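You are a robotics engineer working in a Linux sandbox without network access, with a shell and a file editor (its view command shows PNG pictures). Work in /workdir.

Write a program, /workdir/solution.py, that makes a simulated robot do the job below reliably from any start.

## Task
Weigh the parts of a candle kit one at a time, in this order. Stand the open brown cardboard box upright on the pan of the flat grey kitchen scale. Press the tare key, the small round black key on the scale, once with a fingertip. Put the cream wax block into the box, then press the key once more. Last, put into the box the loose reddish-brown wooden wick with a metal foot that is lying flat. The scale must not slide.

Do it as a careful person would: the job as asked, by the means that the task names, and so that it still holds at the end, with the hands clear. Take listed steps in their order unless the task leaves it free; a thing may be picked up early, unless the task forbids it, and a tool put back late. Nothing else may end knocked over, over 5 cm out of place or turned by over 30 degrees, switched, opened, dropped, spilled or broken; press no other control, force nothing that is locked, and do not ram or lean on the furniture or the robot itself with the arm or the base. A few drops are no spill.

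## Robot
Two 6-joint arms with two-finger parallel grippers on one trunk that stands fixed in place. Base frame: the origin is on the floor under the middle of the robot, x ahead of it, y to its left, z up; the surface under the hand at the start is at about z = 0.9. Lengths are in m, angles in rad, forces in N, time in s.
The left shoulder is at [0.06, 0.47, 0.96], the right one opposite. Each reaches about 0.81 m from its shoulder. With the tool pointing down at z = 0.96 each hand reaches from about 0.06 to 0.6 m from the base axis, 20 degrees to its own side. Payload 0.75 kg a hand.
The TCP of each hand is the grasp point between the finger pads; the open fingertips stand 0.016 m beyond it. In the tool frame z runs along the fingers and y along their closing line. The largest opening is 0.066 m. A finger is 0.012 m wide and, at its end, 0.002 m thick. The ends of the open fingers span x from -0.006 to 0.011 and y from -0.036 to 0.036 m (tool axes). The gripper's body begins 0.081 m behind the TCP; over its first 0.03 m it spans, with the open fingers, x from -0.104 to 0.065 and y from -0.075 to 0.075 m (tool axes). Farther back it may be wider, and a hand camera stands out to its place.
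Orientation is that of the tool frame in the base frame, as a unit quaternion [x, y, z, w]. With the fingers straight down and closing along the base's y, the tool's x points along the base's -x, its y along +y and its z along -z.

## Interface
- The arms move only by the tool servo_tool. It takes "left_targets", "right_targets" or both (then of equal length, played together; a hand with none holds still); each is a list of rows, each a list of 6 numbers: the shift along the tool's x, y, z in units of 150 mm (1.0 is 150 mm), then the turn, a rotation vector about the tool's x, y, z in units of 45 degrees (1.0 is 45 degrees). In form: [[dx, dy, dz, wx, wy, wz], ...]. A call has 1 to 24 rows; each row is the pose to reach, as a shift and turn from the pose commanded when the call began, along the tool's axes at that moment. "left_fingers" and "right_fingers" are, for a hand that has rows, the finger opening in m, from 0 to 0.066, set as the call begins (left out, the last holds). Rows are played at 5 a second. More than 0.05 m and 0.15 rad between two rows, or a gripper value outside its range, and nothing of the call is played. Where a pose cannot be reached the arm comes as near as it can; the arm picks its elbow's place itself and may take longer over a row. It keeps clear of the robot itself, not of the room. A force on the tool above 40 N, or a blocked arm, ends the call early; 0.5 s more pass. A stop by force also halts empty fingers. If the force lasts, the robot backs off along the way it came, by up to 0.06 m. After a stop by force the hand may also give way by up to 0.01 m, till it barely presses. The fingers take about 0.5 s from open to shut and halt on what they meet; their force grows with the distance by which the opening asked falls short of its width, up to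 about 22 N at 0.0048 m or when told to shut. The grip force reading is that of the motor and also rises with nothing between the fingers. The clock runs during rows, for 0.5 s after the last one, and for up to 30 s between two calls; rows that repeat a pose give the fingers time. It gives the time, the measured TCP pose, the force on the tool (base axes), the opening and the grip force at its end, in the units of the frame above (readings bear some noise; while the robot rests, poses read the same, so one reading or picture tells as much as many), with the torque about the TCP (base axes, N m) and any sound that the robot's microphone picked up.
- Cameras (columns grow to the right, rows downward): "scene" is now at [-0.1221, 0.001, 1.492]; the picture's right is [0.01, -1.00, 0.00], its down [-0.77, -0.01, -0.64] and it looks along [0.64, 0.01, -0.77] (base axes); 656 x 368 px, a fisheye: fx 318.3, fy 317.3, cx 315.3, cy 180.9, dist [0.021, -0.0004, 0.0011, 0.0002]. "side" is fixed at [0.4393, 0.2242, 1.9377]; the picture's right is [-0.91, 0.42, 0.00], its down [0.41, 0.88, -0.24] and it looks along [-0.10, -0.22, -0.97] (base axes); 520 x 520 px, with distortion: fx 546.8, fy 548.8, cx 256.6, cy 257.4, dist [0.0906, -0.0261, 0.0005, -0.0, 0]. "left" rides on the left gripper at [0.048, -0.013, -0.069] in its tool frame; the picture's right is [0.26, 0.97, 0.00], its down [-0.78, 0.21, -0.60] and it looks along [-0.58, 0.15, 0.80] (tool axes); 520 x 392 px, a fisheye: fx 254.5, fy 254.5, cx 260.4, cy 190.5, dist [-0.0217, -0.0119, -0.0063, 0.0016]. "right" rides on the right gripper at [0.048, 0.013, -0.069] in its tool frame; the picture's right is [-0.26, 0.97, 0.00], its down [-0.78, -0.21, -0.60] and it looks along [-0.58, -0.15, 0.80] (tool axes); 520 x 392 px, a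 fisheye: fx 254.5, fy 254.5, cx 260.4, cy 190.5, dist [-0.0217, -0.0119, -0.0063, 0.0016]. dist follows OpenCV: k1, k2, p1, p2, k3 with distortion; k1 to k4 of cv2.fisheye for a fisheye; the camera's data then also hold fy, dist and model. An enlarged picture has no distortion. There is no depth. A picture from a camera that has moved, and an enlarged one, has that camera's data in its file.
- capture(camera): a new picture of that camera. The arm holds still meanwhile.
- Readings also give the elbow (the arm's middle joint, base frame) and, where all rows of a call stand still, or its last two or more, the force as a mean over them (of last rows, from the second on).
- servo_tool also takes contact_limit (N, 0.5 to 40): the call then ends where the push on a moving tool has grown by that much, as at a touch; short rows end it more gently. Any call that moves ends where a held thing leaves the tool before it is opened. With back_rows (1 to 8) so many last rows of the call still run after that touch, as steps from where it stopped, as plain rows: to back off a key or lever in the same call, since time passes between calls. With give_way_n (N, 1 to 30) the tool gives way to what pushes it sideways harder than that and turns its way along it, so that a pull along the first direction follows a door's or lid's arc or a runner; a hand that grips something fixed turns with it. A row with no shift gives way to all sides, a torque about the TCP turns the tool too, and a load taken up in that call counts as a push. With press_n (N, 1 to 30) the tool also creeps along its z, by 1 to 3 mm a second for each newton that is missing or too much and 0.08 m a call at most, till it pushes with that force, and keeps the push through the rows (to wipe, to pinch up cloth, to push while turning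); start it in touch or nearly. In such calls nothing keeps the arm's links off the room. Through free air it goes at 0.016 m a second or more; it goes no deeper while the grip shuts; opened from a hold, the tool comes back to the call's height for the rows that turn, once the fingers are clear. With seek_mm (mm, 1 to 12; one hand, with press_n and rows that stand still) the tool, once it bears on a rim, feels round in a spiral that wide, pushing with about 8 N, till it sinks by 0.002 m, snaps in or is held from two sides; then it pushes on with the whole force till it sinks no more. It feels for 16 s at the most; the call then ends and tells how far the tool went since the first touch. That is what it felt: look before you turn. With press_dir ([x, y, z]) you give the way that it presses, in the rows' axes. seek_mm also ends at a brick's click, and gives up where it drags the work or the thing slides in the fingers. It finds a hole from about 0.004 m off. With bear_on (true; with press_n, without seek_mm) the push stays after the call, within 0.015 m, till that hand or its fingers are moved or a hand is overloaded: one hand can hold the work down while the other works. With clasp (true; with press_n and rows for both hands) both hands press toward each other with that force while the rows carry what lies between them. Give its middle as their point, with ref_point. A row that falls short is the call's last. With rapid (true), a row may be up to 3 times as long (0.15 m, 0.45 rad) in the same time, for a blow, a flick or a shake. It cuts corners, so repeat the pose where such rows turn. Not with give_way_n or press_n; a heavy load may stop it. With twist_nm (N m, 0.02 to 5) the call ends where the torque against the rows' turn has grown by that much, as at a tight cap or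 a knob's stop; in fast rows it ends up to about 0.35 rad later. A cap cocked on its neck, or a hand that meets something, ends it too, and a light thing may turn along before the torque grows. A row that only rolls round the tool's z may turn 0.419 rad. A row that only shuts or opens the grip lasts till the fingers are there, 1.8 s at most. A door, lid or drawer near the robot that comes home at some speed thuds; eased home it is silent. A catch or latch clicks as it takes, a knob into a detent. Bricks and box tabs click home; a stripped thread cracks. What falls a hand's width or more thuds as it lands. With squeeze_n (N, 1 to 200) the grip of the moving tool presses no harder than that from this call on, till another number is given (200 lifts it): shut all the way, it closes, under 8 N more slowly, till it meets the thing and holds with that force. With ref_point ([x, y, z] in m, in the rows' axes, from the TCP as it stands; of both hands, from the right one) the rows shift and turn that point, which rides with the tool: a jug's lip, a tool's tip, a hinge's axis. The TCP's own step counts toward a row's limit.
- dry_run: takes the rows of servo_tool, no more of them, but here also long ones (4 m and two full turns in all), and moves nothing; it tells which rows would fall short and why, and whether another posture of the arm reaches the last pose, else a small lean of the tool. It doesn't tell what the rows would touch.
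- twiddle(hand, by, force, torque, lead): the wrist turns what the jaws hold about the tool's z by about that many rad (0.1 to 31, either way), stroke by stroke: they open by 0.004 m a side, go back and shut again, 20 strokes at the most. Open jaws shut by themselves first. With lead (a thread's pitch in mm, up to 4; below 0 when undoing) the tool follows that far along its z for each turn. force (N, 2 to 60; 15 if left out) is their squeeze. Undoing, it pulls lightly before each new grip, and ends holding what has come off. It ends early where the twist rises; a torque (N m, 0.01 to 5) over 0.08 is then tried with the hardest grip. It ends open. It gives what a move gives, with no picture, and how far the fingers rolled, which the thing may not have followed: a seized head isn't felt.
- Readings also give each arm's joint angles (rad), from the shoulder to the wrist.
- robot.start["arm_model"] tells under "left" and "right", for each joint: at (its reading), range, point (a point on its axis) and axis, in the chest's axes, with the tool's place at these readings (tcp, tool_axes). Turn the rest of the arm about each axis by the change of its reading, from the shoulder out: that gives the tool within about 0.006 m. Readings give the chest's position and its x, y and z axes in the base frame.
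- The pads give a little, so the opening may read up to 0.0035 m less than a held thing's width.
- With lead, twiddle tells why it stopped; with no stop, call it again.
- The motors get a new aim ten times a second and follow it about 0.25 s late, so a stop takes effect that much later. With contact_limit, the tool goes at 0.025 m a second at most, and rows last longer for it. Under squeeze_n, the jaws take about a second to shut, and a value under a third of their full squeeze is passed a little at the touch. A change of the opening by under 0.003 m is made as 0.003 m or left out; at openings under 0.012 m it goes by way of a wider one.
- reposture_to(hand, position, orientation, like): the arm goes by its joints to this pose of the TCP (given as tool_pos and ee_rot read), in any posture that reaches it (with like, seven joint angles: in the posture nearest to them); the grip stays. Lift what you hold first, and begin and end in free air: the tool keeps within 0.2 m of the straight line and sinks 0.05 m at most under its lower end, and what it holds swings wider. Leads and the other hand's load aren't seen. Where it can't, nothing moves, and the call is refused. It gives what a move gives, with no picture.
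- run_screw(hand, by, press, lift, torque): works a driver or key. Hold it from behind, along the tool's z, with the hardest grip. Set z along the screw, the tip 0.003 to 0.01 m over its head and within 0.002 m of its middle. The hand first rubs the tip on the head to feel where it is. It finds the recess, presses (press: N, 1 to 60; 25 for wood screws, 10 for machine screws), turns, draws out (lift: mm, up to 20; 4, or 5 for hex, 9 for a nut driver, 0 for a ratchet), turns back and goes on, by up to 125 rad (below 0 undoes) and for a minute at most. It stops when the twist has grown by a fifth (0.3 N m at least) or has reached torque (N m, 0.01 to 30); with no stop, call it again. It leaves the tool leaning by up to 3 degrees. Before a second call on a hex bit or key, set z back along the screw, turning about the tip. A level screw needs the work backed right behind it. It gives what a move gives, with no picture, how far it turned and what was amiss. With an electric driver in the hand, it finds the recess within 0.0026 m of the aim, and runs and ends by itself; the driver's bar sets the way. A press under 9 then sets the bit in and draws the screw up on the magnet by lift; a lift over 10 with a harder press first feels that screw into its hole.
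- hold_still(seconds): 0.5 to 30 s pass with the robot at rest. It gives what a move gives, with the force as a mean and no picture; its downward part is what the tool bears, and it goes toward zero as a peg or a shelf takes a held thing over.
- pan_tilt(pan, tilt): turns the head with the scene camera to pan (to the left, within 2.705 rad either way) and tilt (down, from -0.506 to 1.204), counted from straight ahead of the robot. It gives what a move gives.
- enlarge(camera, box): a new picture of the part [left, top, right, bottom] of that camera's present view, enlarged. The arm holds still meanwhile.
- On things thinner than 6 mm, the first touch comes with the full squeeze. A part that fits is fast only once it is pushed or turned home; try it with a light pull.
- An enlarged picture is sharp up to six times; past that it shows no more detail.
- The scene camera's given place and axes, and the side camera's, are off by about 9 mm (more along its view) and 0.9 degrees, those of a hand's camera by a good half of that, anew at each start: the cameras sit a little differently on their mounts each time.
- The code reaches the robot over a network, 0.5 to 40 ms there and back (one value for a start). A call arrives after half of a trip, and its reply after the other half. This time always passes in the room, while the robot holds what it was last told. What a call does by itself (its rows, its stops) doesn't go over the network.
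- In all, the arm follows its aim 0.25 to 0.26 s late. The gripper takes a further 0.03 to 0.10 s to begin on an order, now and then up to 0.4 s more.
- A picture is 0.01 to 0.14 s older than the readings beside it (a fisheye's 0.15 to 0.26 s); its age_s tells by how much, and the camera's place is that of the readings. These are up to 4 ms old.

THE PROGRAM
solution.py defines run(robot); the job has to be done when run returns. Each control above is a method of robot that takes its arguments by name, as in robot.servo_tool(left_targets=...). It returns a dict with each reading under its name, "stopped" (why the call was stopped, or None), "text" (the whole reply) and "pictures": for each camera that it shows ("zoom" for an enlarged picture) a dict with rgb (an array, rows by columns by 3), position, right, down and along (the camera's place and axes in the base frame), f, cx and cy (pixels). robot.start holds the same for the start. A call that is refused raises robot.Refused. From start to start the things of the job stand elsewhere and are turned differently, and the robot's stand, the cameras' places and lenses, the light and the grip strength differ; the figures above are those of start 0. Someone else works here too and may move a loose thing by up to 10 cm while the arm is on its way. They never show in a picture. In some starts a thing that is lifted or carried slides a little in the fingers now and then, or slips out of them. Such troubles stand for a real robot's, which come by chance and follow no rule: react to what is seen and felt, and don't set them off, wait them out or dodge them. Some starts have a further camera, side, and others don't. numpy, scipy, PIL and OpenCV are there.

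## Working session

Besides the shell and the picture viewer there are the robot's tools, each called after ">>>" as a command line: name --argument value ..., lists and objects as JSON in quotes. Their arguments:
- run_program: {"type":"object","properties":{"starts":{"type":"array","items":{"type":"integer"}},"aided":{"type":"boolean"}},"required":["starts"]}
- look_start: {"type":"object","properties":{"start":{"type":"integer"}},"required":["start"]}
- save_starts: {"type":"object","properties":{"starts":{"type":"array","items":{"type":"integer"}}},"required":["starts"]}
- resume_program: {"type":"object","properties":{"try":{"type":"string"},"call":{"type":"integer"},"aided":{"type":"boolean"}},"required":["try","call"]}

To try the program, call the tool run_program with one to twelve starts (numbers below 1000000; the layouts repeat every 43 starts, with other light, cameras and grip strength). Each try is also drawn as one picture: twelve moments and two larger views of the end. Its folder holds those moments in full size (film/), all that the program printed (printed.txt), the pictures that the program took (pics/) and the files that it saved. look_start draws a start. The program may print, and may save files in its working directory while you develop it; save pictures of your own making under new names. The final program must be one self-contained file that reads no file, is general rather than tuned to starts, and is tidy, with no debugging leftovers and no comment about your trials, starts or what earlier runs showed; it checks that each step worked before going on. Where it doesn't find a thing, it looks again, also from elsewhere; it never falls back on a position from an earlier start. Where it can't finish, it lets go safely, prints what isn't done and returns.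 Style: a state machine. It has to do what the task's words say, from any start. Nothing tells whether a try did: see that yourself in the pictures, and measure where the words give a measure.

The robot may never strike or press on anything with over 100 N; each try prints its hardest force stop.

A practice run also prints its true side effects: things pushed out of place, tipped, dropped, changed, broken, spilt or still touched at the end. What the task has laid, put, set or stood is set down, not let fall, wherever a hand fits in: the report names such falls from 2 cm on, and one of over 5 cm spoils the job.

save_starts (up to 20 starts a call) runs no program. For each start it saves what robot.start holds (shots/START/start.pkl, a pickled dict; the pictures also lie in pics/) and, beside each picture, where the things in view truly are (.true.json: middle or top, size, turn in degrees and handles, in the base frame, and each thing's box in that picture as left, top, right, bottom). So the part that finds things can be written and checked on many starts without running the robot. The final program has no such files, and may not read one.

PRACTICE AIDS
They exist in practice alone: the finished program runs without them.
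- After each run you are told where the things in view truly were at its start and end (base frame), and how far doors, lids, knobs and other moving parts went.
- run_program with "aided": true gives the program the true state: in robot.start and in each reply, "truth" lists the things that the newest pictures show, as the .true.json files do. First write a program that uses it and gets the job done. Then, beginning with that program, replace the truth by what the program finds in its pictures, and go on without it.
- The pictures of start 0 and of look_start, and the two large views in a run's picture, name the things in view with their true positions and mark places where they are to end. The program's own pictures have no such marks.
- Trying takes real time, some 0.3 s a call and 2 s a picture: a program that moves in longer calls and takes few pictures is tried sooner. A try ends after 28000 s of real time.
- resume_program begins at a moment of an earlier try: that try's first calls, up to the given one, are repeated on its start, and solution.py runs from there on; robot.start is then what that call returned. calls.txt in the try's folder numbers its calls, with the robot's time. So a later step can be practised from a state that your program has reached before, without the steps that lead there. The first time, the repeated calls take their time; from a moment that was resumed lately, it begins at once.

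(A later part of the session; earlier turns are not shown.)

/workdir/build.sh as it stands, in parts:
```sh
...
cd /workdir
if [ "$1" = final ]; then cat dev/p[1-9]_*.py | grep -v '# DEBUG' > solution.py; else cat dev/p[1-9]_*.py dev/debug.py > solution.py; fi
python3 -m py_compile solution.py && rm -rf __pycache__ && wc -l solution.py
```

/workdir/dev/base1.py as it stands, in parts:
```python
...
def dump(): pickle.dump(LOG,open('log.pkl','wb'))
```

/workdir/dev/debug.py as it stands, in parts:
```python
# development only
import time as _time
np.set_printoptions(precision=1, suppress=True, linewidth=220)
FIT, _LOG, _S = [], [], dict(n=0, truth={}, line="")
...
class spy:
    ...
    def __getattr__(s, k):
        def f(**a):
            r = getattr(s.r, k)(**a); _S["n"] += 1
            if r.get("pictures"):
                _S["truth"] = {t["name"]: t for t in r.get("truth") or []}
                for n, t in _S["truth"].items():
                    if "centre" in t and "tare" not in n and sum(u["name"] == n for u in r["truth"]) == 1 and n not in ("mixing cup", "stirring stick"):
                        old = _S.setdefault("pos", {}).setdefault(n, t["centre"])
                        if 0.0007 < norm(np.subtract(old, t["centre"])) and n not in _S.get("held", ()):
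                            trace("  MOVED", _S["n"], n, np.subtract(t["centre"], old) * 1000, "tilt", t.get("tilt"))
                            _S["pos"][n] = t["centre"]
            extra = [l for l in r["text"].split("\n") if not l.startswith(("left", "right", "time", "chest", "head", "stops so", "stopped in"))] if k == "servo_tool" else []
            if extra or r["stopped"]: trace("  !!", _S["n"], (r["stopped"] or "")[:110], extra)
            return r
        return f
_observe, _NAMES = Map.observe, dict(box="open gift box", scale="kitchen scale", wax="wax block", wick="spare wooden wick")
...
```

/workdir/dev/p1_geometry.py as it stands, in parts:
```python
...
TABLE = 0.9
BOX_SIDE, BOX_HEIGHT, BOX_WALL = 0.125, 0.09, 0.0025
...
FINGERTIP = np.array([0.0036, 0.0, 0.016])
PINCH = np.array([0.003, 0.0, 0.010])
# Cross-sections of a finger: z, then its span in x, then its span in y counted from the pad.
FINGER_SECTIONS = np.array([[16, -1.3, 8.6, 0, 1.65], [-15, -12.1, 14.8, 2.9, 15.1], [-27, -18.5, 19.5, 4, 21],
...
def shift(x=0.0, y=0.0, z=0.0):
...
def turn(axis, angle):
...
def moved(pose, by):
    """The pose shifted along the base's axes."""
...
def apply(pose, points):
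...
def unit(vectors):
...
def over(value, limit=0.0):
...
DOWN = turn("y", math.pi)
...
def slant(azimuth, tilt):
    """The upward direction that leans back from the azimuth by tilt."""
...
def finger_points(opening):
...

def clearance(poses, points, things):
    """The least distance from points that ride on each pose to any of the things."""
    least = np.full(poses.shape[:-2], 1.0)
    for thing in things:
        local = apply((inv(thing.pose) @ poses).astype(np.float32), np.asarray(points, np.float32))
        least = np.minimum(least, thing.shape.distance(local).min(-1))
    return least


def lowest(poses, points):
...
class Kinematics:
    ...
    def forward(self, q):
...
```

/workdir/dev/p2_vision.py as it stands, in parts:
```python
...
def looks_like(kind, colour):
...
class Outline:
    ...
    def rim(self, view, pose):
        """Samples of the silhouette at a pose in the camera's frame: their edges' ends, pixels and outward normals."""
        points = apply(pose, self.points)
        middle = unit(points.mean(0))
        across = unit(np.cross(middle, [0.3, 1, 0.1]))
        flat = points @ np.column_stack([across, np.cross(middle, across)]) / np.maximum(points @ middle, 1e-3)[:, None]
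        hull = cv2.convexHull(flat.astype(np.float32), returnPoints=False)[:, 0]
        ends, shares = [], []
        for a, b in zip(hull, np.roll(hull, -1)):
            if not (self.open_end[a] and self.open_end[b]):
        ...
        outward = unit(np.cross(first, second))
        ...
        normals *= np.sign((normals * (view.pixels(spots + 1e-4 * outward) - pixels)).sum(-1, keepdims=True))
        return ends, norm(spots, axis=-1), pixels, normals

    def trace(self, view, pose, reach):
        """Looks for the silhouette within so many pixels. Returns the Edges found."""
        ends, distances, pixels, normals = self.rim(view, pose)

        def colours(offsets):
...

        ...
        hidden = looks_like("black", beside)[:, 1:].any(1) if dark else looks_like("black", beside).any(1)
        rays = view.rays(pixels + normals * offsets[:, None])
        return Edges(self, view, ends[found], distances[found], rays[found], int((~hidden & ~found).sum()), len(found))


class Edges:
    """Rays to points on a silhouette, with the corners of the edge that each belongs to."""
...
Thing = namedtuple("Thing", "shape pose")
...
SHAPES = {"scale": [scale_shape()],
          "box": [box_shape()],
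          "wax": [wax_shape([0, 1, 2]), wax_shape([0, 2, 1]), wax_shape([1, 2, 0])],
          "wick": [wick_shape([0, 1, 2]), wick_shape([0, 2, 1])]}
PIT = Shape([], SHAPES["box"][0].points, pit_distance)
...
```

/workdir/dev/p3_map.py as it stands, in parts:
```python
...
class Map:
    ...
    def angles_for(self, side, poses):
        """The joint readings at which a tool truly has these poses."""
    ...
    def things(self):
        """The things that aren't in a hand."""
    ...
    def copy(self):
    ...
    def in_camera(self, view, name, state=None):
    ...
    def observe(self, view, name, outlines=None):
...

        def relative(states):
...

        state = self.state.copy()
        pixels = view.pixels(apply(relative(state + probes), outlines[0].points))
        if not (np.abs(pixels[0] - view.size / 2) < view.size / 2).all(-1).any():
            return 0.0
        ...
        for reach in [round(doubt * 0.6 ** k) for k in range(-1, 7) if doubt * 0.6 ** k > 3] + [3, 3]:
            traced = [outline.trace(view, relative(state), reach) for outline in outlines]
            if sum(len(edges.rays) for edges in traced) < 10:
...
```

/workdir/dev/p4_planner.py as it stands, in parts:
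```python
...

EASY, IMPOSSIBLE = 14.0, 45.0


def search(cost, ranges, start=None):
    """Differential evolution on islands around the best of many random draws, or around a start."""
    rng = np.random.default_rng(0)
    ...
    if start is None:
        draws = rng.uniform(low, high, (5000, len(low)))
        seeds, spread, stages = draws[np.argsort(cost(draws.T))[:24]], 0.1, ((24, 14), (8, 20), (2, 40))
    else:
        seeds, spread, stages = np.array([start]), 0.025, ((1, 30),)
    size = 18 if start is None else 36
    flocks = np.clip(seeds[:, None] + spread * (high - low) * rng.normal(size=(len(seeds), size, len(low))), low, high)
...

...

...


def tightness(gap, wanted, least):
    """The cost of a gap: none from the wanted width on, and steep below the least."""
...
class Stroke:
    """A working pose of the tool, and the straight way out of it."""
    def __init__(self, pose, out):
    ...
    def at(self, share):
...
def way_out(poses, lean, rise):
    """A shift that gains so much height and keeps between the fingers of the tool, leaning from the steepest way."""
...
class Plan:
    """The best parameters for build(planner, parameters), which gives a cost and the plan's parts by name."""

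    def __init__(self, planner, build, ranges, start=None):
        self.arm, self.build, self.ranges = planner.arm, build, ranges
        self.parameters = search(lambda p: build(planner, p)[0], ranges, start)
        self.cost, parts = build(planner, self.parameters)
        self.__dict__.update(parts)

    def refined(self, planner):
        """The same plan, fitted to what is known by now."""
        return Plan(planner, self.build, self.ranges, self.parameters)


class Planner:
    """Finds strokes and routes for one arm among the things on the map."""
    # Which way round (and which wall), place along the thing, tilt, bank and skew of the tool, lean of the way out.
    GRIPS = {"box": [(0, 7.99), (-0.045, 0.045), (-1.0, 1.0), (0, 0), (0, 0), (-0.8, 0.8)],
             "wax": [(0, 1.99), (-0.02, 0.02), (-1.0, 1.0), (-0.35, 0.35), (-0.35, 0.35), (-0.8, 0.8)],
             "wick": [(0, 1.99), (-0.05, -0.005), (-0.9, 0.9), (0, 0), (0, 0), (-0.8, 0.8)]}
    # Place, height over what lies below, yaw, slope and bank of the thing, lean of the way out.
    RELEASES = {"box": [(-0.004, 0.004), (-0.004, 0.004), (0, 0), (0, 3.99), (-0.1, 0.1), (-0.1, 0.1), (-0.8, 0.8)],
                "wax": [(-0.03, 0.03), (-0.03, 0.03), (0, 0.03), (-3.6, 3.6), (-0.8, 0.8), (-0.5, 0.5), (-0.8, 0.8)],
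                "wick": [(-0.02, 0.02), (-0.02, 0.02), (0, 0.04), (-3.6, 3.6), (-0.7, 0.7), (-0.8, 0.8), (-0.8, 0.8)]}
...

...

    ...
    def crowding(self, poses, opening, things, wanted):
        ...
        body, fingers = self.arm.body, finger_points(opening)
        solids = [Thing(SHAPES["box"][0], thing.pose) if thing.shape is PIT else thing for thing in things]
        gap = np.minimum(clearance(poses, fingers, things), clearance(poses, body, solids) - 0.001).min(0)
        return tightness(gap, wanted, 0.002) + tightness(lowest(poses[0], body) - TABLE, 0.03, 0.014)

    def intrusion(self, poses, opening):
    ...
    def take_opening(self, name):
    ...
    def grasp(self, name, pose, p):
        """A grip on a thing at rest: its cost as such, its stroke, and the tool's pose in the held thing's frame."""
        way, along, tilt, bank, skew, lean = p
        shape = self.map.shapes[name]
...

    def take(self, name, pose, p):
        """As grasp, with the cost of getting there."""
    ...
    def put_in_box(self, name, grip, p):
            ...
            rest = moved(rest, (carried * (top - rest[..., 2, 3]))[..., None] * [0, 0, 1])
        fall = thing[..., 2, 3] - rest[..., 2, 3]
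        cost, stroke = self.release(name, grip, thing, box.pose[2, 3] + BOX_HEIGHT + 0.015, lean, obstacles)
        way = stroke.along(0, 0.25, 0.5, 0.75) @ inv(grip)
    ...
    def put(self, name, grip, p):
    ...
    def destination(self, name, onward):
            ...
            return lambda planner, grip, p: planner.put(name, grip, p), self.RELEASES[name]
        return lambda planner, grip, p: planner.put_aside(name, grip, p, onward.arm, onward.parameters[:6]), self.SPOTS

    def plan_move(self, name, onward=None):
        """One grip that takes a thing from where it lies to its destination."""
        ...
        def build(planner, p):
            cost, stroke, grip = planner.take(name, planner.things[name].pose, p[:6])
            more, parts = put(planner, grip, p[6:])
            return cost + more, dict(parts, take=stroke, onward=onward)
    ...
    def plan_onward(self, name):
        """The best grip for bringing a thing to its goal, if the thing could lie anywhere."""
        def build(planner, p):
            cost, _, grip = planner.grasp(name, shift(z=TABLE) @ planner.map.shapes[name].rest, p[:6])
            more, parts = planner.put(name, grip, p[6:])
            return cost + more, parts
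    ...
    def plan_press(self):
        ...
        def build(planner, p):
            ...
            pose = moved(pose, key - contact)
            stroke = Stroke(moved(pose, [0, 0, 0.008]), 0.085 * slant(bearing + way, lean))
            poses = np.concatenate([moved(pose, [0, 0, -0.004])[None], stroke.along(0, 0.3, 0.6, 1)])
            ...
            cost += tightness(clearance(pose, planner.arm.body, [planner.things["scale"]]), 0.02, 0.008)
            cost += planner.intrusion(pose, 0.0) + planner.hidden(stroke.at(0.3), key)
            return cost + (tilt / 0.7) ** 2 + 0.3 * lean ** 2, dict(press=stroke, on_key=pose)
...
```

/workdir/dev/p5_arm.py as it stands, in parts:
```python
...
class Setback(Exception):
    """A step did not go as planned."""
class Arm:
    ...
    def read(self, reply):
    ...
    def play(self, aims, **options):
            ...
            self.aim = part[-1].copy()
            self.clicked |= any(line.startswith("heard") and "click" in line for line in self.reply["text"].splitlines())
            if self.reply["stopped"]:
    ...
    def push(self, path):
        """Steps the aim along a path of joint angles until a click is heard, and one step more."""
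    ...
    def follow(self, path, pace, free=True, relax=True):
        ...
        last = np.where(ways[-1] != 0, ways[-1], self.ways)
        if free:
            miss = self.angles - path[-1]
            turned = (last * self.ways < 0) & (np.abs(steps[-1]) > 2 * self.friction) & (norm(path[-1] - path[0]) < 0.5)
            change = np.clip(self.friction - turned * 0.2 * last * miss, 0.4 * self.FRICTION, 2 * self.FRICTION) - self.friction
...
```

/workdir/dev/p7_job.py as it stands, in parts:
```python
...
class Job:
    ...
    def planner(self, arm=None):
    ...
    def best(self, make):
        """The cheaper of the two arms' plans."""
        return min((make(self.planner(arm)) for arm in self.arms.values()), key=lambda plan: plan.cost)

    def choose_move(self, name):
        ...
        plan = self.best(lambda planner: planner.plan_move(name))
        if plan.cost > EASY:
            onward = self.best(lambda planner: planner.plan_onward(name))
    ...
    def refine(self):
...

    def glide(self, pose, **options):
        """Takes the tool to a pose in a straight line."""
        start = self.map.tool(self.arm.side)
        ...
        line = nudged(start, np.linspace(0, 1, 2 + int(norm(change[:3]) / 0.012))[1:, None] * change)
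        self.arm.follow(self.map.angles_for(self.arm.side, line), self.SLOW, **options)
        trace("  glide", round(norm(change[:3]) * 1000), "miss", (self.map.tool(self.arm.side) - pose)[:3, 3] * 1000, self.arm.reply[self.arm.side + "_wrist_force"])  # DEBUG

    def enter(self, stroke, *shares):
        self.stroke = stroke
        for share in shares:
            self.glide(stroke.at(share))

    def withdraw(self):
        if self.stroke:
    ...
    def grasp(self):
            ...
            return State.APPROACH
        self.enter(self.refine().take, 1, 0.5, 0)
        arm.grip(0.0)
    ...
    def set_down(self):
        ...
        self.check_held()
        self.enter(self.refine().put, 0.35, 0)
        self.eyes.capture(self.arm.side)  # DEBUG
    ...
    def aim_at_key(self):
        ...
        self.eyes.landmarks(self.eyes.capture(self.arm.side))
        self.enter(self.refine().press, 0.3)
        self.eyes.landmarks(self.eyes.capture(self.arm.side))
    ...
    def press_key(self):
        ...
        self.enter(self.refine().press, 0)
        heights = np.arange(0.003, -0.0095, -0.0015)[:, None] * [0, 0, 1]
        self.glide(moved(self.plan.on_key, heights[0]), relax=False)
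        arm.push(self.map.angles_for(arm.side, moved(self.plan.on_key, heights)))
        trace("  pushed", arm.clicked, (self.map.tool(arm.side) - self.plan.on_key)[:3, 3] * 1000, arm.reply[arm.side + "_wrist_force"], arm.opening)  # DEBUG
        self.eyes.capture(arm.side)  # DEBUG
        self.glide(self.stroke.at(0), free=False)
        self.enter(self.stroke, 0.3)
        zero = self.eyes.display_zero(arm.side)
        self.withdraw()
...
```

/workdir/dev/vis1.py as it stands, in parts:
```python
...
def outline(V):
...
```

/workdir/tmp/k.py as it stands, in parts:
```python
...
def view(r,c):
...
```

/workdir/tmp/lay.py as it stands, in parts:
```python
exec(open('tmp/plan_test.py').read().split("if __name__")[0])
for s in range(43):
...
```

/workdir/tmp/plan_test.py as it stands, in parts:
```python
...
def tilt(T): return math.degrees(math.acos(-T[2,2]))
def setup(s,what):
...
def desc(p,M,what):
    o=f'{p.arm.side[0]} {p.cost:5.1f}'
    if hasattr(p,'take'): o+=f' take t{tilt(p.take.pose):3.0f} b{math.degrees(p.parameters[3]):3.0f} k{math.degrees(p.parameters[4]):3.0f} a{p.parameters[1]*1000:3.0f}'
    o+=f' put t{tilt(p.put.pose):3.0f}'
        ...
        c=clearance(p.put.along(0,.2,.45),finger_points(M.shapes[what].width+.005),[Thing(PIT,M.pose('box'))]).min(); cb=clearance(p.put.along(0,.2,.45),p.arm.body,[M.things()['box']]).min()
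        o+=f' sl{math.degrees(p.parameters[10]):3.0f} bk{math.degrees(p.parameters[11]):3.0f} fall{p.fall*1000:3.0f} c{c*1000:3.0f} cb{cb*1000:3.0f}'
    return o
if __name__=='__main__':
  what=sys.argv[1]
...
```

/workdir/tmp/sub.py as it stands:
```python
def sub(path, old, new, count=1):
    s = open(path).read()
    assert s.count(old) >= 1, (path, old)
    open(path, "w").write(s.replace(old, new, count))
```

```bash
cd /workdir
python3 - <<'EOF'
exec(open("tmp/sub.py").read())
P="dev/p4_planner.py"
sub("dev/p1_geometry.py", "PINCH = np.array([0.003, 0.0, 0.010])\n", "")
sub(P, '''    # Which way round (and which wall), place along the thing, tilt, bank and skew of the tool, lean of the way out.
    GRIPS = {"box": [(0, 7.99), (-0.045, 0.045), (-1.0, 1.0), (0, 0), (0, 0), (-0.8, 0.8)],
             "wax": [(0, 1.99), (-0.02, 0.02), (-1.0, 1.0), (-0.35, 0.35), (-0.35, 0.35), (-0.8, 0.8)],
             "wick": [(0, 1.99), (-0.05, -0.005), (-0.9, 0.9), (0, 0), (0, 0), (-0.8, 0.8)]}
''', '''    # Which way round (and which wall), the fingertips' place along the thing and their depth below its top,
    # tilt, bank and skew of the tool, lean of the way out.
    GRIPS = {"box": [(0, 7.99), (-0.045, 0.045), (0.026, 0.026), (-1.0, 1.0), (0, 0), (0, 0), (-0.8, 0.8)],
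             "wax": [(0, 1.99), (-0.024, 0.024), (0.01, 0.018), (-1.0, 1.0), (-0.35, 0.35), (-0.35, 0.35), (-0.8, 0.8)],
             "wick": [(0, 1.99), (-0.05, -0.005), (0, 0), (-0.9, 0.9), (0, 0), (0, 0), (-0.8, 0.8)]}
''')
sub(P, "(-3.6, 3.6), (-0.8, 0.8), (-0.5, 0.5), (-0.8, 0.8)],", "(-3.6, 3.6), (-1.0, 1.0), (-0.5, 0.5), (-0.8, 0.8)],")
s=open(P).read()
a=s.index("        way, along, tilt, bank, skew, lean = p"); b=s.index("    def take(self")
s=s[:a]+'''        way, along, depth, tilt, bank, skew, lean = p
        shape, fingers = self.map.shapes[name], finger_points(self.take_opening(name))
        hand = (turn("z", skew) @ turn("x", bank) @ turn("y", tilt) @ turn("z", np.floor(way) * math.pi)
                @ DOWN @ shift(*-FINGERTIP))
        cost = (tilt / 0.8) ** 2 + (bank / 0.12) ** 2 + (skew / 0.12) ** 2 + 0.6 * lean ** 2
        grip = shift(along, 0, shape.points[:, 2].max() - depth) @ hand
        if name == "box":
            cost += tightness(clearance(grip, fingers, [Thing(PIT, np.eye(4))]), 0.012, 0.005) + (along / 0.028) ** 2
            grip = turn("z", np.floor(way / 2) * math.pi / 2) @ shift(y=(BOX_SIDE - BOX_WALL) / 2) @ grip
            cost += tightness(clearance(grip, self.arm.body, [Thing(shape, np.eye(4))]), 0.015, 0.005)
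        else:
            sunk = lowest(pose, shape.points) - lowest(pose @ grip, fingers)
            if name == "wax":
                tips = lowest(grip, fingers) + over(sunk + 0.004)
                cost += (along / 0.018) ** 2 + ((0.018 - depth) / 0.007) ** 2
                cost += 1000 * over(np.abs(along), shape.points[:, 0].max() - 0.011)
                grip = shift(z=over(sunk + 0.004)) @ grip
                cost += 1500 * over(grip[..., 2, :3] @ FINGERTIP + grip[..., 2, 3] + np.abs(grip[..., 2, 1]) * shape.width / 2,
                                    shape.points[:, 2].max() - 0.009)
            else:
                cost += ((along + 0.04) / 0.025) ** 2
                grip = shift(z=sunk) @ grip
        tool = pose @ grip
        cost += tightness(lowest(tool, self.arm.body) - TABLE, 0.03, 0.014)
        return cost, Stroke(tool, way_out(tool, lean, 0.055 if name == "box" else 0.05)), grip

'''+s[b:]
s=s.replace("                tips = lowest(grip, fingers) + over(sunk + 0.004)\n","")
s=s.replace("onward.parameters[:6]","onward.parameters[:7]").replace("planner.things[name].pose, p[:6])","planner.things[name].pose, p[:7])").replace("put(planner, grip, p[6:])","put(planner, grip, p[7:])")
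s=s.replace("planner.map.shapes[name].rest, p[:6])","planner.map.shapes[name].rest, p[:7])").replace("planner.put(name, grip, p[6:])","planner.put(name, grip, p[7:])")
s=s.replace('''        fall = thing[..., 2, 3] - rest[..., 2, 3]
''','''        body = apply(inv(box.pose) @ thing @ grip, self.arm.body)
        outside = over(np.abs(body[..., :2]).max(-1), BOX_SIDE / 2 + 0.004)
        thing = moved(thing, over(BOX_HEIGHT + 0.003 - body[..., 2] - 4 * outside).max(-1)[..., None] * [0, 0, 1])
        fall = thing[..., 2, 3] - rest[..., 2, 3]
''')
s=s.replace('''        solids = [Thing(SHAPES["box"][0], thing.pose) if thing.shape is PIT else thing for thing in things]
        gap = np.minimum(clearance(poses, fingers, things), clearance(poses, body, solids) - 0.001).min(0)
''','''        solids = [Thing(SHAPES["box"][0], thing.pose) if thing.shape is PIT else thing for thing in things]
        allowance = 0.003 if any(thing.shape is PIT for thing in things) else -0.001
        gap = np.minimum(clearance(poses, fingers, things), clearance(poses, body, solids) + allowance).min(0)
''')
open(P,"w").write(s)
s=open("tmp/plan_test.py").read()
s=s.replace("parameters[4]","parameters[5]").replace("parameters[3]","parameters[4]").replace("parameters[11]","parameters[12]").replace("parameters[10]","parameters[11]").replace("a{p.parameters[1]*1000:3.0f}","a{p.parameters[1]*1000:3.0f} d{p.parameters[2]*1000:3.0f}")
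s=s.replace("if __name__=='__main__':","""if os.environ.get('LONG'):
    import inspect; exec(open('dev/p4_planner.py').read().split('def tightness')[0].replace('((24, 14), (8, 20), (2, 40))','((60, 30), (16, 50), (4, 120))').replace('[:24]','[:60]').replace('5000','20000'))
if __name__=='__main__':""")
open("tmp/plan_test.py","w").write(s)
EOF
cat > tmp/pt.sh <<'EOF'
#!/bin/bash
# tmp/pt.sh what starts...  (two processes)
w=$1; shift; a=(); b=(); i=0; for s in "$@"; do if ((i++ % 2)); then a+=($s); else b+=($s); fi; done
python3 tmp/plan_test.py $w ${a[@]} > tmp/wa.txt & python3 tmp/plan_test.py $w ${b[@]} > tmp/wb.txt; wait
cat tmp/wa.txt tmp/wb.txt | python3 -c "
import sys,re
t=sys.stdin.read().replace('\n      onward',' ONW'); print('\n'.join(sorted(t.strip().split('\n'),key=lambda l:int(l.split()[0]))))"
EOF
chmod +x tmp/pt.sh; H="3 5 8 12 17 23 24 35 37 40 41 16"; tmp/pt.sh wax $H; echo; LONG=1 tmp/pt.sh wax $H
```

```text
 3 r  36.9 take t 17 b-16 k  1 a 22 d 13 put t 52 sl-53 bk -6 fall 36 c  3 cb  4 3s ONW r  24.7 put t 56 sl-54 bk  0 fall 31 c  2 cb  3 | relay r   7.1 take t 35 b -4 k -2 a -1 d 18 put t 35 at [ 0.34 -0.51]
5 r   9.3 take t  3 b  1 k  6 a 14 d 11 put t 46 sl-44 bk  0 fall 20 c  6 cb  3 3s
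 8 r  24.2 take t 27 b 11 k  4 a 23 d 17 put t 49 sl-24 bk -7 fall 31 c  3 cb  3 2s ONW l  17.0 put t 52 sl 55 bk  9 fall 29 c  5 cb  3 | relay r   5.4 take t 29 b 10 k  4 a  4 d 17 put t 29 at [0.34 0.1 ]
12 r  14.7 take t 45 b -0 k -2 a -6 d 10 put t 45 sl -0 bk  4 fall 27 c  4 cb  3 3s ONW l   5.2 put t 38 sl  1 bk  3 fall 16 c  6 cb  3 | relay r   3.1 take t 41 b  0 k -0 a  2 d 18 put t 41 at [0.37 0.15]
16 r   6.7 take t 36 b  2 k  2 a -4 d 10 put t 36 sl  0 bk  2 fall 16 c  5 cb  3 3s
17 r  25.2 take t 12 b  4 k  1 a-23 d 17 put t 61 sl 49 bk -2 fall 36 c  2 cb  3 3s ONW l  12.5 put t 49 sl-43 bk-11 fall 24 c  5 cb  3 | relay r   2.2 take t  9 b  0 k -0 a  1 d 18 put t 10 at [ 0.36 -0.  ]
23 r  96.4 take t 39 b-11 k-13 a  5 d 17 put t 61 sl-27 bk 24 fall 36 c-15 cb 11 3s ONW l  11.8 put t 48 sl 43 bk -8 fall 23 c  5 cb  3 | relay r   7.6 take t 48 b -8 k -8 a -2 d 18 put t 47 at [0.34 0.14]
24 r  12.2 take t 24 b -5 k  7 a-17 d 11 put t 44 sl 21 bk -2 fall 22 c  5 cb  3 2s
35 r  20.6 take t 23 b-15 k-13 a 24 d 15 put t 42 sl-27 bk  8 fall 18 c  3 cb  3 3s ONW l   2.2 put t 15 sl -1 bk  6 fall  7 c  6 cb  7 | relay r   9.6 take t 45 b-10 k-12 a  1 d 15 put t 44 at [0.32 0.19]
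37 r  19.8 take t 49 b 11 k-18 a  8 d 18 put t 29 sl-23 bk -2 fall 20 c  4 cb  3 3s ONW r   4.8 put t 36 sl  1 bk  0 fall 16 c  6 cb  3 | relay r  13.6 take t 49 b 11 k-19 a  1 d 18 put t 48 at [ 0.5  -0.31]
40 r  17.1 take t 39 b  1 k  0 a -6 d 10 put t 39 sl -1 bk 11 fall 29 c  4 cb  4 3s ONW r  11.5 put t 45 sl-56 bk  4 fall 24 c  6 cb  3 | relay r   1.7 take t 22 b -0 k  0 a  1 d 18 put t 22 at [ 0.5  -0.32]
41 r  21.0 take t 42 b  1 k -0 a-10 d 12 put t 49 sl  6 bk -6 fall 35 c  5 cb  3 3s ONW r  15.7 put t 44 sl-57 bk 19 fall 27 c  6 cb  8 | relay r   3.6 take t 37 b  1 k -1 a  1 d 18 put t 37 at [ 0.49 -0.51]

 3 r  24.9 take t  7 b -6 k-11 a-24 d 12 put t 54 sl 56 bk  6 fall 30 c  2 cb  7 20s ONW r  21.6 put t 55 sl-57 bk-26 fall 30 c  2 cb  3 | relay r   3.8 take t 35 b -4 k -2 a -0 d 18 put t 35 at [ 0.51 -0.55]
5 r   7.3 take t 14 b -1 k  2 a-18 d 10 put t 45 sl 31 bk  3 fall 17 c  6 cb  3 20s
 8 r  18.3 take t 19 b 13 k  2 a-24 d 18 put t 47 sl 56 bk 11 fall 25 c  6 cb  3 19s ONW r  12.4 put t 51 sl 44 bk -1 fall 23 c  5 cb  3 | relay r   6.3 take t 29 b  9 k  4 a  5 d 18 put t 29 at [ 0.35 -0.08]
12 r  13.8 take t 47 b  0 k  2 a  1 d 10 put t 44 sl -3 bk  4 fall 26 c  5 cb  3 21s
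16 r   5.1 take t 30 b  3 k -0 a  6 d 12 put t 39 sl -9 bk -3 fall 16 c  6 cb  3 16s
17 r  19.6 take t  6 b -4 k  5 a 24 d 11 put t 54 sl-57 bk-10 fall 29 c  4 cb  4 16s ONW l   9.0 put t 49 sl 42 bk  3 fall 21 c  6 cb  3 | relay r   2.0 take t  9 b -0 k  0 a  0 d 18 put t  9 at [0.34 0.02]
23 r  88.1 take t 30 b-15 k-16 a 24 d 18 put t 70 sl-47 bk  4 fall 36 c -9 cb  9 19s ONW l  10.4 put t 48 sl-38 bk  2 fall 21 c  5 cb  3 | relay r   7.4 take t 47 b -8 k -8 a -3 d 18 put t 47 at [0.43 0.08]
24 r   9.7 take t 29 b -5 k  1 a -5 d 11 put t 40 sl 11 bk  8 fall 21 c  5 cb  3 12s
35 r  15.7 take t 46 b-11 k-11 a  5 d 18 put t 41 sl  2 bk 11 fall 23 c  6 cb  3 18s ONW l   1.0 put t 18 sl  3 bk -1 fall  3 c  6 cb  3 | relay r   7.9 take t 39 b-11 k-11 a  3 d 18 put t 39 at [ 0.34 -0.07]
37 r  15.2 take t 49 b 11 k-18 a  9 d 18 put t 32 sl-15 bk -9 fall 16 c  5 cb  3 12s ONW r   4.2 put t 39 sl 19 bk  1 fall 16 c  5 cb  3 | relay r  13.1 take t 49 b 11 k-18 a  4 d 18 put t 49 at [ 0.33 -0.51]
40 r  11.7 take t 26 b  0 k  0 a-16 d 10 put t 44 sl 19 bk -5 fall 22 c  5 cb  3 15s
41 r  18.2 take t 36 b  6 k -3 a-14 d 12 put t 48 sl 13 bk -8 fall 28 c  3 cb  3 15s ONW r  10.2 put t 50 sl 46 bk  0 fall 21 c  6 cb  3 | relay r   3.2 take t 37 b  1 k -1 a  1 d 18 put t 37 at [ 0.37 -0.07]
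```

```bash
cd /workdir && python3 - <<'EOF'
exec(open("tmp/sub.py").read())
P="dev/p4_planner.py"
sub(P, '''EASY, IMPOSSIBLE = 14.0, 45.0


def search(cost, ranges, start=None):
    """Differential evolution on islands around the best of many random draws, or around a start."""''', '''EASY, HARD, IMPOSSIBLE = 4.5, 11.0, 45.0     # costs of plans


def search(cost, ranges, start=None, thorough=False):
    """Differential evolution on islands around the best of many random draws, or around a start."""''')
sub(P, '''        draws = rng.uniform(low, high, (5000, len(low)))
        seeds, spread, stages = draws[np.argsort(cost(draws.T))[:24]], 0.1, ((24, 14), (8, 20), (2, 40))
    else:
        seeds, spread, stages = np.array([start]), 0.025, ((1, 30),)
''', '''        stages = ((60, 30), (16, 50), (4, 120)) if thorough else ((24, 14), (8, 20), (2, 40))
        draws = rng.uniform(low, high, (stages[0][0] // 5, 1000, len(low)))
        order = np.argsort(np.concatenate([cost(batch.T) for batch in draws]))
        seeds, spread = np.concatenate(draws)[order[:stages[0][0]]], 0.1
    else:
        seeds, spread, stages = np.array([start]), 0.025, ((1, 40),)
''')
sub(P, '''    def __init__(self, planner, build, ranges, start=None):
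        self.arm, self.build, self.ranges = planner.arm, build, ranges
        self.parameters = search(lambda p: build(planner, p)[0], ranges, start)
''', '''    def __init__(self, planner, build, ranges, start=None, thorough=False):
        self.arm, self.build, self.ranges = planner.arm, build, ranges
        self.parameters = search(lambda p: build(planner, p)[0], ranges, start, thorough)
''')
sub(P, '''        return Plan(planner, self.build, self.ranges, self.parameters)
''', '''        return Plan(planner, self.build, self.ranges, self.parameters)

    def improved(self, planner):
        """This plan or, unless it is easy, a better one from a long search."""
        if self.cost < EASY:
            return self
        return min(self, Plan(planner, self.build, self.ranges, thorough=True), key=lambda plan: plan.cost)
''')
sub("dev/p7_job.py", '''        return min((make(self.planner(arm)) for arm in self.arms.values()), key=lambda plan: plan.cost)
''', '''        plans = sorted((make(self.planner(arm)) for arm in self.arms.values()), key=lambda plan: plan.cost)
        plans = [plan.improved(self.planner(plan.arm)) for plan in plans if plan.cost < 1.5 * plans[0].cost + 1]
        return min(plans, key=lambda plan: plan.cost)
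''')
sub("dev/p7_job.py", "plan.cost > EASY", "plan.cost > HARD")
s=open("tmp/plan_test.py").read()
a=s.index("if os.environ.get('LONG')")
s=s[:a]+'''def best(M,C,arms,make):
    plans=sorted((make(Planner(M,C,a)) for a in arms.values()),key=lambda p:p.cost)
    return min([p.improved(Planner(M,C,p.arm)) for p in plans if p.cost<1.5*plans[0].cost+1],key=lambda p:p.cost)
if __name__=='__main__':
  what=sys.argv[1]
  for s in map(int,sys.argv[2:]):
    M,C,arms=setup(s,what); t=time.time()
    if what=='key':
        p=best(M,C,arms,Planner.plan_press); print(s,f'{p.arm.side[0]} {p.cost:5.1f} t{tilt(p.on_key):3.0f}'); continue
    p=best(M,C,arms,lambda P:P.plan_move(what)); o=f'{s:2d} '+desc(p,M,what)
    if p.cost>HARD:
        q=best(M,C,arms,lambda P:P.plan_onward(what)); r=best(M,C,arms,lambda P:P.plan_move(what,q))
        o+=f'\\n      onward {desc(q,M,what)} | relay {desc(r,M,what)} at {r.rest[:2,3]}'
    print(o+f' {time.time()-t:.0f}s',flush=True)
'''
open("tmp/plan_test.py","w").write(s)
EOF
tmp/pt.sh wick $(seq 0 42) | awk '$3>2.5'; tmp/pt.sh box $(seq 0 42) | awk '$3>3'; tmp/pt.sh key $(seq 0 42) | awk '$3>2'
```

```text
 0 r   3.5 take t  0 b  0 k  0 a-45 d  0 put t 42 sl 32 bk-29 fall 16 c 10 cb  8 6s
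 3 r   7.6 take t  3 b  0 k  0 a-50 d  0 put t 52 sl 37 bk-43 fall 16 c  7 cb  3 25s
 5 r   3.7 take t  4 b  0 k  0 a-40 d  0 put t 42 sl 33 bk-33 fall 16 c  8 cb  9 7s
 8 r   4.8 take t  5 b  0 k  0 a-49 d  0 put t 46 sl 35 bk-38 fall 16 c  8 cb  5 26s
12 r   6.7 take t  8 b  0 k  0 a-46 d  0 put t 47 sl 36 bk-42 fall 16 c  8 cb  7 25s
14 r   2.8 take t 12 b  0 k  0 a-38 d  0 put t 39 sl 27 bk  3 fall 16 c 12 cb  5 7s
16 r   2.8 take t  6 b  0 k  0 a-44 d  0 put t 43 sl 28 bk 26 fall 14 c  9 cb  6 6s
17 r  10.2 take t  1 b  0 k  0 a-50 d  0 put t 57 sl 40 bk 45 fall 20 c  7 cb  3 24s
22 r   3.1 take t  5 b  0 k  0 a-44 d  0 put t 37 sl 31 bk-29 fall 16 c  9 cb 10 6s
23 r  36.3 take t 23 b  0 k  0 a-47 d  0 put t 73 sl 40 bk-39 fall 36 c -0 cb  5 ONW l   5.3 put t 49 sl 36 bk 41 fall 16 c  8 cb  5 | relay r   0.1 take t  1 b  0 k  0 a-40 d  0 put t  1 at [0.31 0.05] 42s
24 r   3.7 take t  2 b  0 k  0 a-43 d  0 put t 44 sl 33 bk-33 fall 16 c 10 cb  6 8s
25 r   2.7 take t  1 b  0 k  0 a-45 d  0 put t 39 sl 30 bk-25 fall 16 c 10 cb 12 7s
26 r   3.1 take t  9 b  0 k  0 a-40 d  0 put t 44 sl 31 bk-20 fall 16 c 11 cb  8 6s
30 r   3.0 take t  5 b  0 k  0 a-41 d  0 put t 43 sl 29 bk-28 fall 16 c  9 cb  7 8s
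32 r   2.9 take t  3 b  0 k  0 a-47 d  0 put t 42 sl 29 bk 27 fall 15 c  9 cb  9 7s
33 r   2.6 take t  8 b  0 k  0 a-36 d  0 put t 34 sl 21 bk 18 fall 16 c 10 cb  9 6s
34 r   3.9 take t  6 b  0 k  0 a-45 d  0 put t 45 sl 30 bk-29 fall 16 c  9 cb  6 7s
35 r   4.6 take t  3 b  0 k  0 a-46 d  0 put t 46 sl 33 bk-37 fall 16 c  9 cb  5 17s
37 r   3.4 take t  4 b  0 k  0 a-40 d  0 put t 38 sl 31 bk-29 fall 15 c  9 cb  9 4s
39 r   4.0 take t  3 b  0 k  0 a-42 d  0 put t 44 sl 34 bk-34 fall 16 c 10 cb  7 4s
40 r   4.2 take t  4 b  0 k  0 a-46 d  0 put t 44 sl 35 bk-35 fall 16 c  9 cb  7 7s
41 r   4.5 take t  2 b  0 k  0 a-50 d  0 put t 49 sl 35 bk-34 fall 16 c  8 cb  7 15s
14 l   6.6 take t 52 b  0 k  0 a-17 d 26 put t 55 35s
41 l   4.4 take t 52 b  0 k  0 a 18 d 26 put t 54 8s
7 r   4.6 t 25
40 l   3.3 t 59
42 l   2.8 t 59
```

```bash
cd /workdir && grep -n "" runs/009_start89/trace.txt | sed -n '235,$p' | grep -v "^[0-9]*:  refined\|None \['stops\|MOVED.*\(cup\|stick\)" | cut -c1-170 | head -120
```

```text
237:  glide 24 miss [ 2.9 -0.2  1.1] [-5.5, -2.1, -3.3]
239:  glide 17 miss [ 1.6 -2.3 -0.1] [12.4, 6.2, 1.5]
240:  MOVED 133 open gift box [  6.  10. -39.] tilt 1
241:  MOVED 133 wax block [  6.  10. -39.] tilt 1
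244:  glide 49 miss [-1.6  2.7  5.2] [11.6, 7.0, 3.9]
245:== CHECK_PLACE box
246:  MOVED 136 open gift box [ 0.  0. -1.] tilt 0
247:  MOVED 136 wax block [ 0.  0. -1.] tilt 0
248:    #137 scene: box 0.64 e[8,-4,0] |
249:    #137 right: fingers 0.83 | wax 0.00[[(11,44,67)],1,0.6] | box 0.30 e[7,-4,0] |
250:== NEXT_STEP box
251:  box on pan [10.1  2.9] 0.7105255051448635
252:== NEXT_STEP key
253:  box on pan [10.1  2.9] 0.7105255051448635
254:== AIM_AT_KEY key
255:  plan right cost 0.2 press tilt 16 -0.11 0.276 -0.005 0.005 0.381
257:    #140 scene: box 0.69 e[8,-4,0] |
258:    #140 right: fingers 0.90 | scale 0.79 e[7,-4,0] | wax 0.00[[(10,24,33)],13,0.63] | wick 0.24 e[3,-2,0] | box 0.46 e[7,-4,0] |
262:    #143 right: box 0.00[[(20,29,137)],1,0.34] | scale 0.89 e[7,-4,0] | wick 0.24 e[3,-2,0] |
265:  glide 56 miss [1.9 1.6 5.1] [4.3, 3.2, 0.9]
266:    #145 right: box 0.00[[(16,28,162)],0,0.36] | scale 0.94 e[7,-4,0] |
267:    #147 right: scale 0.11 e[7,-4,0] |
268:  display right None
269:== PRESS_KEY key
272:  glide 30 miss [-2.6 -0.7 -7.7] [20.9, 15.5, 3.0]
274:  glide 4 miss [0.7 1.2 3.9] [-19.6, -15.5, -5.0]
283:  pushed False [3.5 2.3 1.3] [3.2, 1.7, 6.1] 0.0
285:  glide 8 miss [-1.2 -0.7  0.7] [16.1, 14.1, 4.4]
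287:  glide 24 miss [-1.7 -1.7  2.1] [-14.4, -10.2, -8.1]
288:    #162 right: scale 0.15 e[7,-4,0] |
289:  display right None
291:  glide 57 miss [ 1.2  2.8 -1.7] [16.7, 15.1, 7.6]
293:    #165 scene: scale 0.91 e[7,-4,0] |
294:  display scene False
295:SETBACK the key did not answer
296:== RECOVER key
297:== NEXT_STEP key
298:  box on pan [10.2  3.3] 0.8055075326237684
299:== AIM_AT_KEY key
300:  plan right cost 0.2 press tilt 16 -0.135 0.275 -0.012 0.008 0.381
302:    #168 scene: box 0.71 e[7,-4,0] |
303:    #168 right: fingers 0.54 | scale 0.83 e[7,-4,0] | wick 0.20 e[3,-2,0] | box 0.38 e[7,-4,0] |
307:    #171 right: box 0.00[[(26,36,137)],0,0.38] | scale 0.89 e[7,-4,0] | wick 0.23 e[3,-2,0] |
310:  glide 60 miss [ 3.4 -0.3 10.3] [5.2, 4.3, 1.2]
311:    #173 right: box 0.00[[(24,37,161)],0,0.29] | scale 0.94 e[7,-4,0] |
312:    #175 right: scale 0.14 e[7,-4,0] |
313:  display right None
314:== PRESS_KEY key
317:  glide 34 miss [-2.8  1.2 -2.9] [-9.6, -8.4, -3.7]
318:  !! 177 None ['heard: click', 'stops so far: 1, the hardest at 40 N'] click
319:  glide 4 miss [-1.9 -0.  -2.8] [23.9, 21.3, 4.0]
321:  pushed True [-1.9 -0.2 -0.2] [24.2, 20.7, 4.0] 0.0
322:  !! 180 None ['heard: click', 'stops so far: 1, the hardest at 40 N'] click
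323:  glide 8 miss [ 1.3 -0.9  0.8] [14.2, 11.4, 4.1]
325:  glide 25 miss [ 0.3 -1.9 -4.7] [-6.0, -3.6, -4.8]
326:    #183 right: scale 0.13 e[7,-4,0] |
327:  display right None
329:  glide 64 miss [2.3 0.8 1.9] [18.7, 15.7, 8.4]
331:    #186 scene: scale 0.91 e[7,-4,0] |
332:  display scene True
333:== NEXT_STEP wick
334:  box on pan [10.3  3.1] 0.8955318689135537
335:== APPROACH wick
336:  plan right cost 8.5 take tilt 35 put tilt 60 fall 15 0.341 -0.012 -0.665 0. 0. -0.735 0.009 0.004 0. 0.119 -0.394 -0.306 -0.011
340:    #190 scene: wick 0.98 e[3,-2,0] |
341:    #190 right: fingers 0.83 | box 0.00[[(15,32,81)],19,0.33] | scale 0.61 e[7,-4,0] | wick 0.94 e[3,-2,0] |
342:== GRASP wick
345:    #193 scene: wick 0.00[[(10,12,89)],0,0.09] |
346:find wick scene 0.6 False 0
347:    #194 right: fingers 0.92 | box 0.00[[(8,14,82)],1,0.54] | scale 0.44 e[7,-4,0] | wick 0.96 e[4,-2,0] |
350:  glide 10 miss [0.2 0.9 0.3] [-1.0, -0.8, -0.5]
352:  glide 32 miss [ 4.4 -0.7  2.6] [5.6, 4.9, 1.9]
354:  glide 31 miss [-2.5  0.6  0.8] [5.9, 5.5, 3.6]
356:  width 0.013 32.7
358:  glide 61 miss [-0.   0.8 -0.8] [5.6, 6.8, 3.5]
359:== CARRY wick
360:  MOVED 200 spare wooden wick [-36.   1.  49.] tilt 94
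361:    #201 right: scale 0.00[[(5,16,21),(11,18,18)],2,0.26] | wick 0.67 e[7,-2,2] tilt 6/94 |
362:    #201 scene: wick 0.00[[(16,18,90)],1,0.06] |
363:  held True 0.013
364:  plan right cost 12.4 put tilt 48 fall 16 0.008 0.008 0.003 0.046 -0.134 -0.44 -0.596
366:  MOVED 203 spare wooden wick [178. 154.  92.] tilt 85
368:    #204 right: box 0.45 e[7,-4,0] | scale 0.46 e[7,-4,0] | wick 0.48 e[8,-2,2] tilt 26/85 |
369:    #204 scene: wick 0.64 e[7,-4,2] tilt 26/85 |
370:  held True 0.013
371:== SET_DOWN wick
374:  glide 7 miss [ 0.2  0.5 -3.9] [-10.2, -5.0, -6.9]
376:  glide 25 miss [2.2 0.4 4.6] [9.7, 5.2, 2.7]
377:  MOVED 207 spare wooden wick [ 15.  17. -24.] tilt 83
378:    #208 right: box 0.40 e[7,-4,0] | scale 0.45 e[7,-4,0] | wick 0.46 e[8,-3,3] tilt 27/83 |
379:    #208 scene: wick 0.64 e[7,-4,3] tilt 26/83 |
380:  held True 0.013
383:  glide 47 miss [ 1.3 -0.2 27.9] [11.9, 5.7, 12.5]
384:  !! 210 stopped in row 12 (right hand): the force on the tool passed its limit at 40 N (the readings are from after the stop); the commanded pose is now the measured
385:SETBACK the right arm was stopped (stopped in row 12 (right hand): the force on the tool passed its limit at 40 N (the readings are from after the stop); the commande
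386:== RECOVER wick
388:  glide 80 miss [ 0.2 -2.3 -9.3] [-4.2, -2.6, -3.7]
389:== NEXT_STEP wick
390:== SEARCH wick
392:  MOVED 213 open gift box [10.  6.  0.] tilt 0
393:  MOVED 213 wax block [9. 6. 0.] tilt 0
394:  MOVED 213 spare wooden wick [-347. -430.  159.] tilt 148
395:find wick scene 0.6 False 0
396:find wick scene 0.6 False 0
397:  plan right cost 1.4 look tilt 43 0.003 0.315 1.676 0.263
400:  MOVED 216 spare wooden wick [ 337.  428. -106.] tilt 165
401:    #216 right: box 0.00[[(100,134,145)],48,0.24] | scale 0.21 e[7,-4,0] | wax 0.67[[(31,41,46)],16,0.39] e[11,-3,-4] |
402:  in_box wick right 0
403:find wick right 0.6 False 0
404:find wick right 0.6 False 0
405:  MOVED 217 spare wooden wick [ 0.  1. -2.] tilt 165
406:  MOVED 218 spare wooden wick [ 0.  0. -1.] tilt 165
407:    #218 scene: wick 0.76[[(59,68,78)],16,0.49] e[254,-29,-167] |
408:    #219 scene: wick 0.00[[(31,64,75)],2,0.18] |
409:find wick scene 0.76 True 2
410:== NEXT_STEP wick
411:  box on pan [9.9 2.7] 0.8027520640585921
412:== APPROACH wick
413:  direct right cost 770.7 take tilt 53 put tilt 64 fall 8 1.986 -0.005 0.867 0. 0. -0.463 0.017 0.02 0.004 1.677 0.176 -0.223 -0.03 onward 13.0
414:  plan right cost 759.1 take tilt 53 put tilt 49 RELAY 1.941 -0.005 0.875 0. 0. -0.174 0.387 -0.058 0. -0.54 -0.078 -0.007 -0.005
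```

```bash
cd /workdir
python3 - <<'EOF'
exec(open("tmp/sub.py").read())
sub("dev/p5_arm.py", '''any(line.startswith("heard") and "click" in line for line in self.reply["text"].splitlines())''', '''"click" in (self.reply.get("heard") or "")''')
sub("dev/p4_planner.py", "Stroke(moved(pose, [0, 0, 0.008]), 0.085 * slant(bearing + way, lean))", "Stroke(moved(pose, [0, 0, 0.016]), 0.08 * slant(bearing + way, lean))")
sub("dev/p4_planner.py", "planner.hidden(stroke.at(0.3), key)", "planner.hidden(stroke.at(0.25), key)")
J="dev/p7_job.py"
sub(J, '''        heights = np.arange(0.003, -0.0095, -0.0015)[:, None] * [0, 0, 1]
        self.glide(moved(self.plan.on_key, heights[0]), relax=False)
        arm.push(self.map.angles_for(arm.side, moved(self.plan.on_key, heights)))
''', '''        pressed = moved(self.plan.on_key, np.arange(0.003, 0.0151, 0.002)[:, None] * [0, 0, -1])
        self.glide(pressed[0], free=False, relax=False)
        arm.push(self.map.angles_for(arm.side, pressed))
''')
sub(J, '''        self.glide(self.stroke.at(0), free=False)
        self.enter(self.stroke, 0.3)
''', '''        self.glide(self.stroke.at(0), self.FAST)
        self.enter(self.stroke, 0.25)
''')
sub(J, "self.enter(self.refine().press, 0.3)", "self.enter(self.refine().press, 0.25)")
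sub(J, "def glide(self, pose, **options):\n        \"\"\"Takes the tool to a pose in a straight line.\"\"\"", "def glide(self, pose, pace=SLOW, **options):\n        \"\"\"Takes the tool to a pose in a straight line. Returns by how much it misses it.\"\"\"")
sub(J, "line), self.SLOW, **options)", "line), pace, **options)")
sub(J, '''
    def enter(self, stroke, *shares):
        self.stroke = stroke
        for share in shares:
            self.glide(stroke.at(share))
''', '''        return norm((self.map.tool(self.arm.side) - pose)[:3, 3])

    def enter(self, stroke, *shares):
        """Goes along a stroke from stop to stop, for as long as nothing is in the way."""
        self.stroke = stroke
        for share in shares:
            if self.glide(stroke.at(share)) > 0.013:
                raise Setback(f"something is in the way of the {self.arm.side} hand")
''')
sub(J, "self.enter(self.refine().take, 1, 0.5, 0)", "self.enter(self.refine().take, 1, 0.55, 0.2, 0)")
sub(J, "self.enter(self.refine().put, 0.35, 0)", "self.enter(self.refine().put, 0.5, 0.27, 0.1, 0)")
sub("dev/p5_arm.py", '''        if free:
            miss = self.angles - path[-1]
''', '''        if free and norm((self.chain.forward(self.angles) - self.chain.forward(path[-1]))[:3, 3]) < 0.013:
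            miss = self.angles - path[-1]
''')
sub("dev/debug.py", '''            return r
''', '''            if k == "servo_tool":
                _S.setdefault("moves", []).append((a, {q: v for q, v in r.items() if q not in ("pictures", "truth", "text")}))
                _pickle.dump(({q: v for q, v in s.start.items() if q != "pictures"}, _S["moves"]), open("moves.pkl", "wb"))
            return r
''')
sub("dev/debug.py", "import time as _time", "import time as _time, pickle as _pickle")
# edges hidden by the box or by the wax
V="dev/p2_vision.py"
sub(V, '''        return ends, norm(spots, axis=-1), pixels, normals

    def trace(self, view, pose, reach):
        """Looks for the silhouette within so many pixels. Returns the Edges found."""
        ends, distances, pixels, normals = self.rim(view, pose)
''', '''        return ends, spots, pixels, normals

    def trace(self, view, pose, reach, box=None):
        """Looks for the silhouette within so many pixels, where no box (a pose) hides it. Returns the Edges found."""
        ends, spots, pixels, normals = self.rim(view, pose)
''')
sub(V, '''        rays = view.rays(pixels + normals * offsets[:, None])
        return Edges(self, view, ends[found], distances[found], rays[found], int((~hidden & ~found).sum()), len(found))
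''', '''        if self.kind == "box":
            hidden |= looks_like("wax", beside[:, 0])
        elif box is not None:
            behind = behind_walls(inv(box)[:3, 3], apply(inv(box), spots))
            found, hidden = found & ~behind, hidden | behind
        rays = view.rays(pixels + normals * offsets[:, None])
        return Edges(self, view, ends[found], norm(spots[found], axis=-1), rays[found], int((~hidden & ~found).sum()), len(found))
''')
sub("dev/p1_geometry.py", '''def clearance(''', '''def behind_walls(eye, points):
    """Whether the box's walls hide points from an eye, all in the box's frame."""
    lines = points + np.linspace(0, 0.2, 60)[:, None, None] * unit(eye - points)
    inside = np.abs(lines[..., :2]).max(-1) < BOX_SIDE / 2
    before_eye = np.linspace(0, 0.2, 60)[1:, None] < norm(eye - points, axis=-1)
    return ((inside[1:] != inside[:-1]) & (lines[:-1, :, 2] < BOX_HEIGHT + 0.002) & before_eye).any(0)


def clearance(''')
sub("dev/p3_map.py", "traced = [outline.trace(view, relative(state), reach) for outline in outlines]", "traced = [outline.trace(view, relative(state), reach, box) for outline in outlines]")
sub("dev/p3_map.py", '''        state = self.state.copy()
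        pixels =''', '''        state = self.state.copy()
        box = self.in_camera(view, "box") if "box" in self.anchors else None
        pixels =''')
EOF
./build.sh
```

```text
1631 solution.py
```

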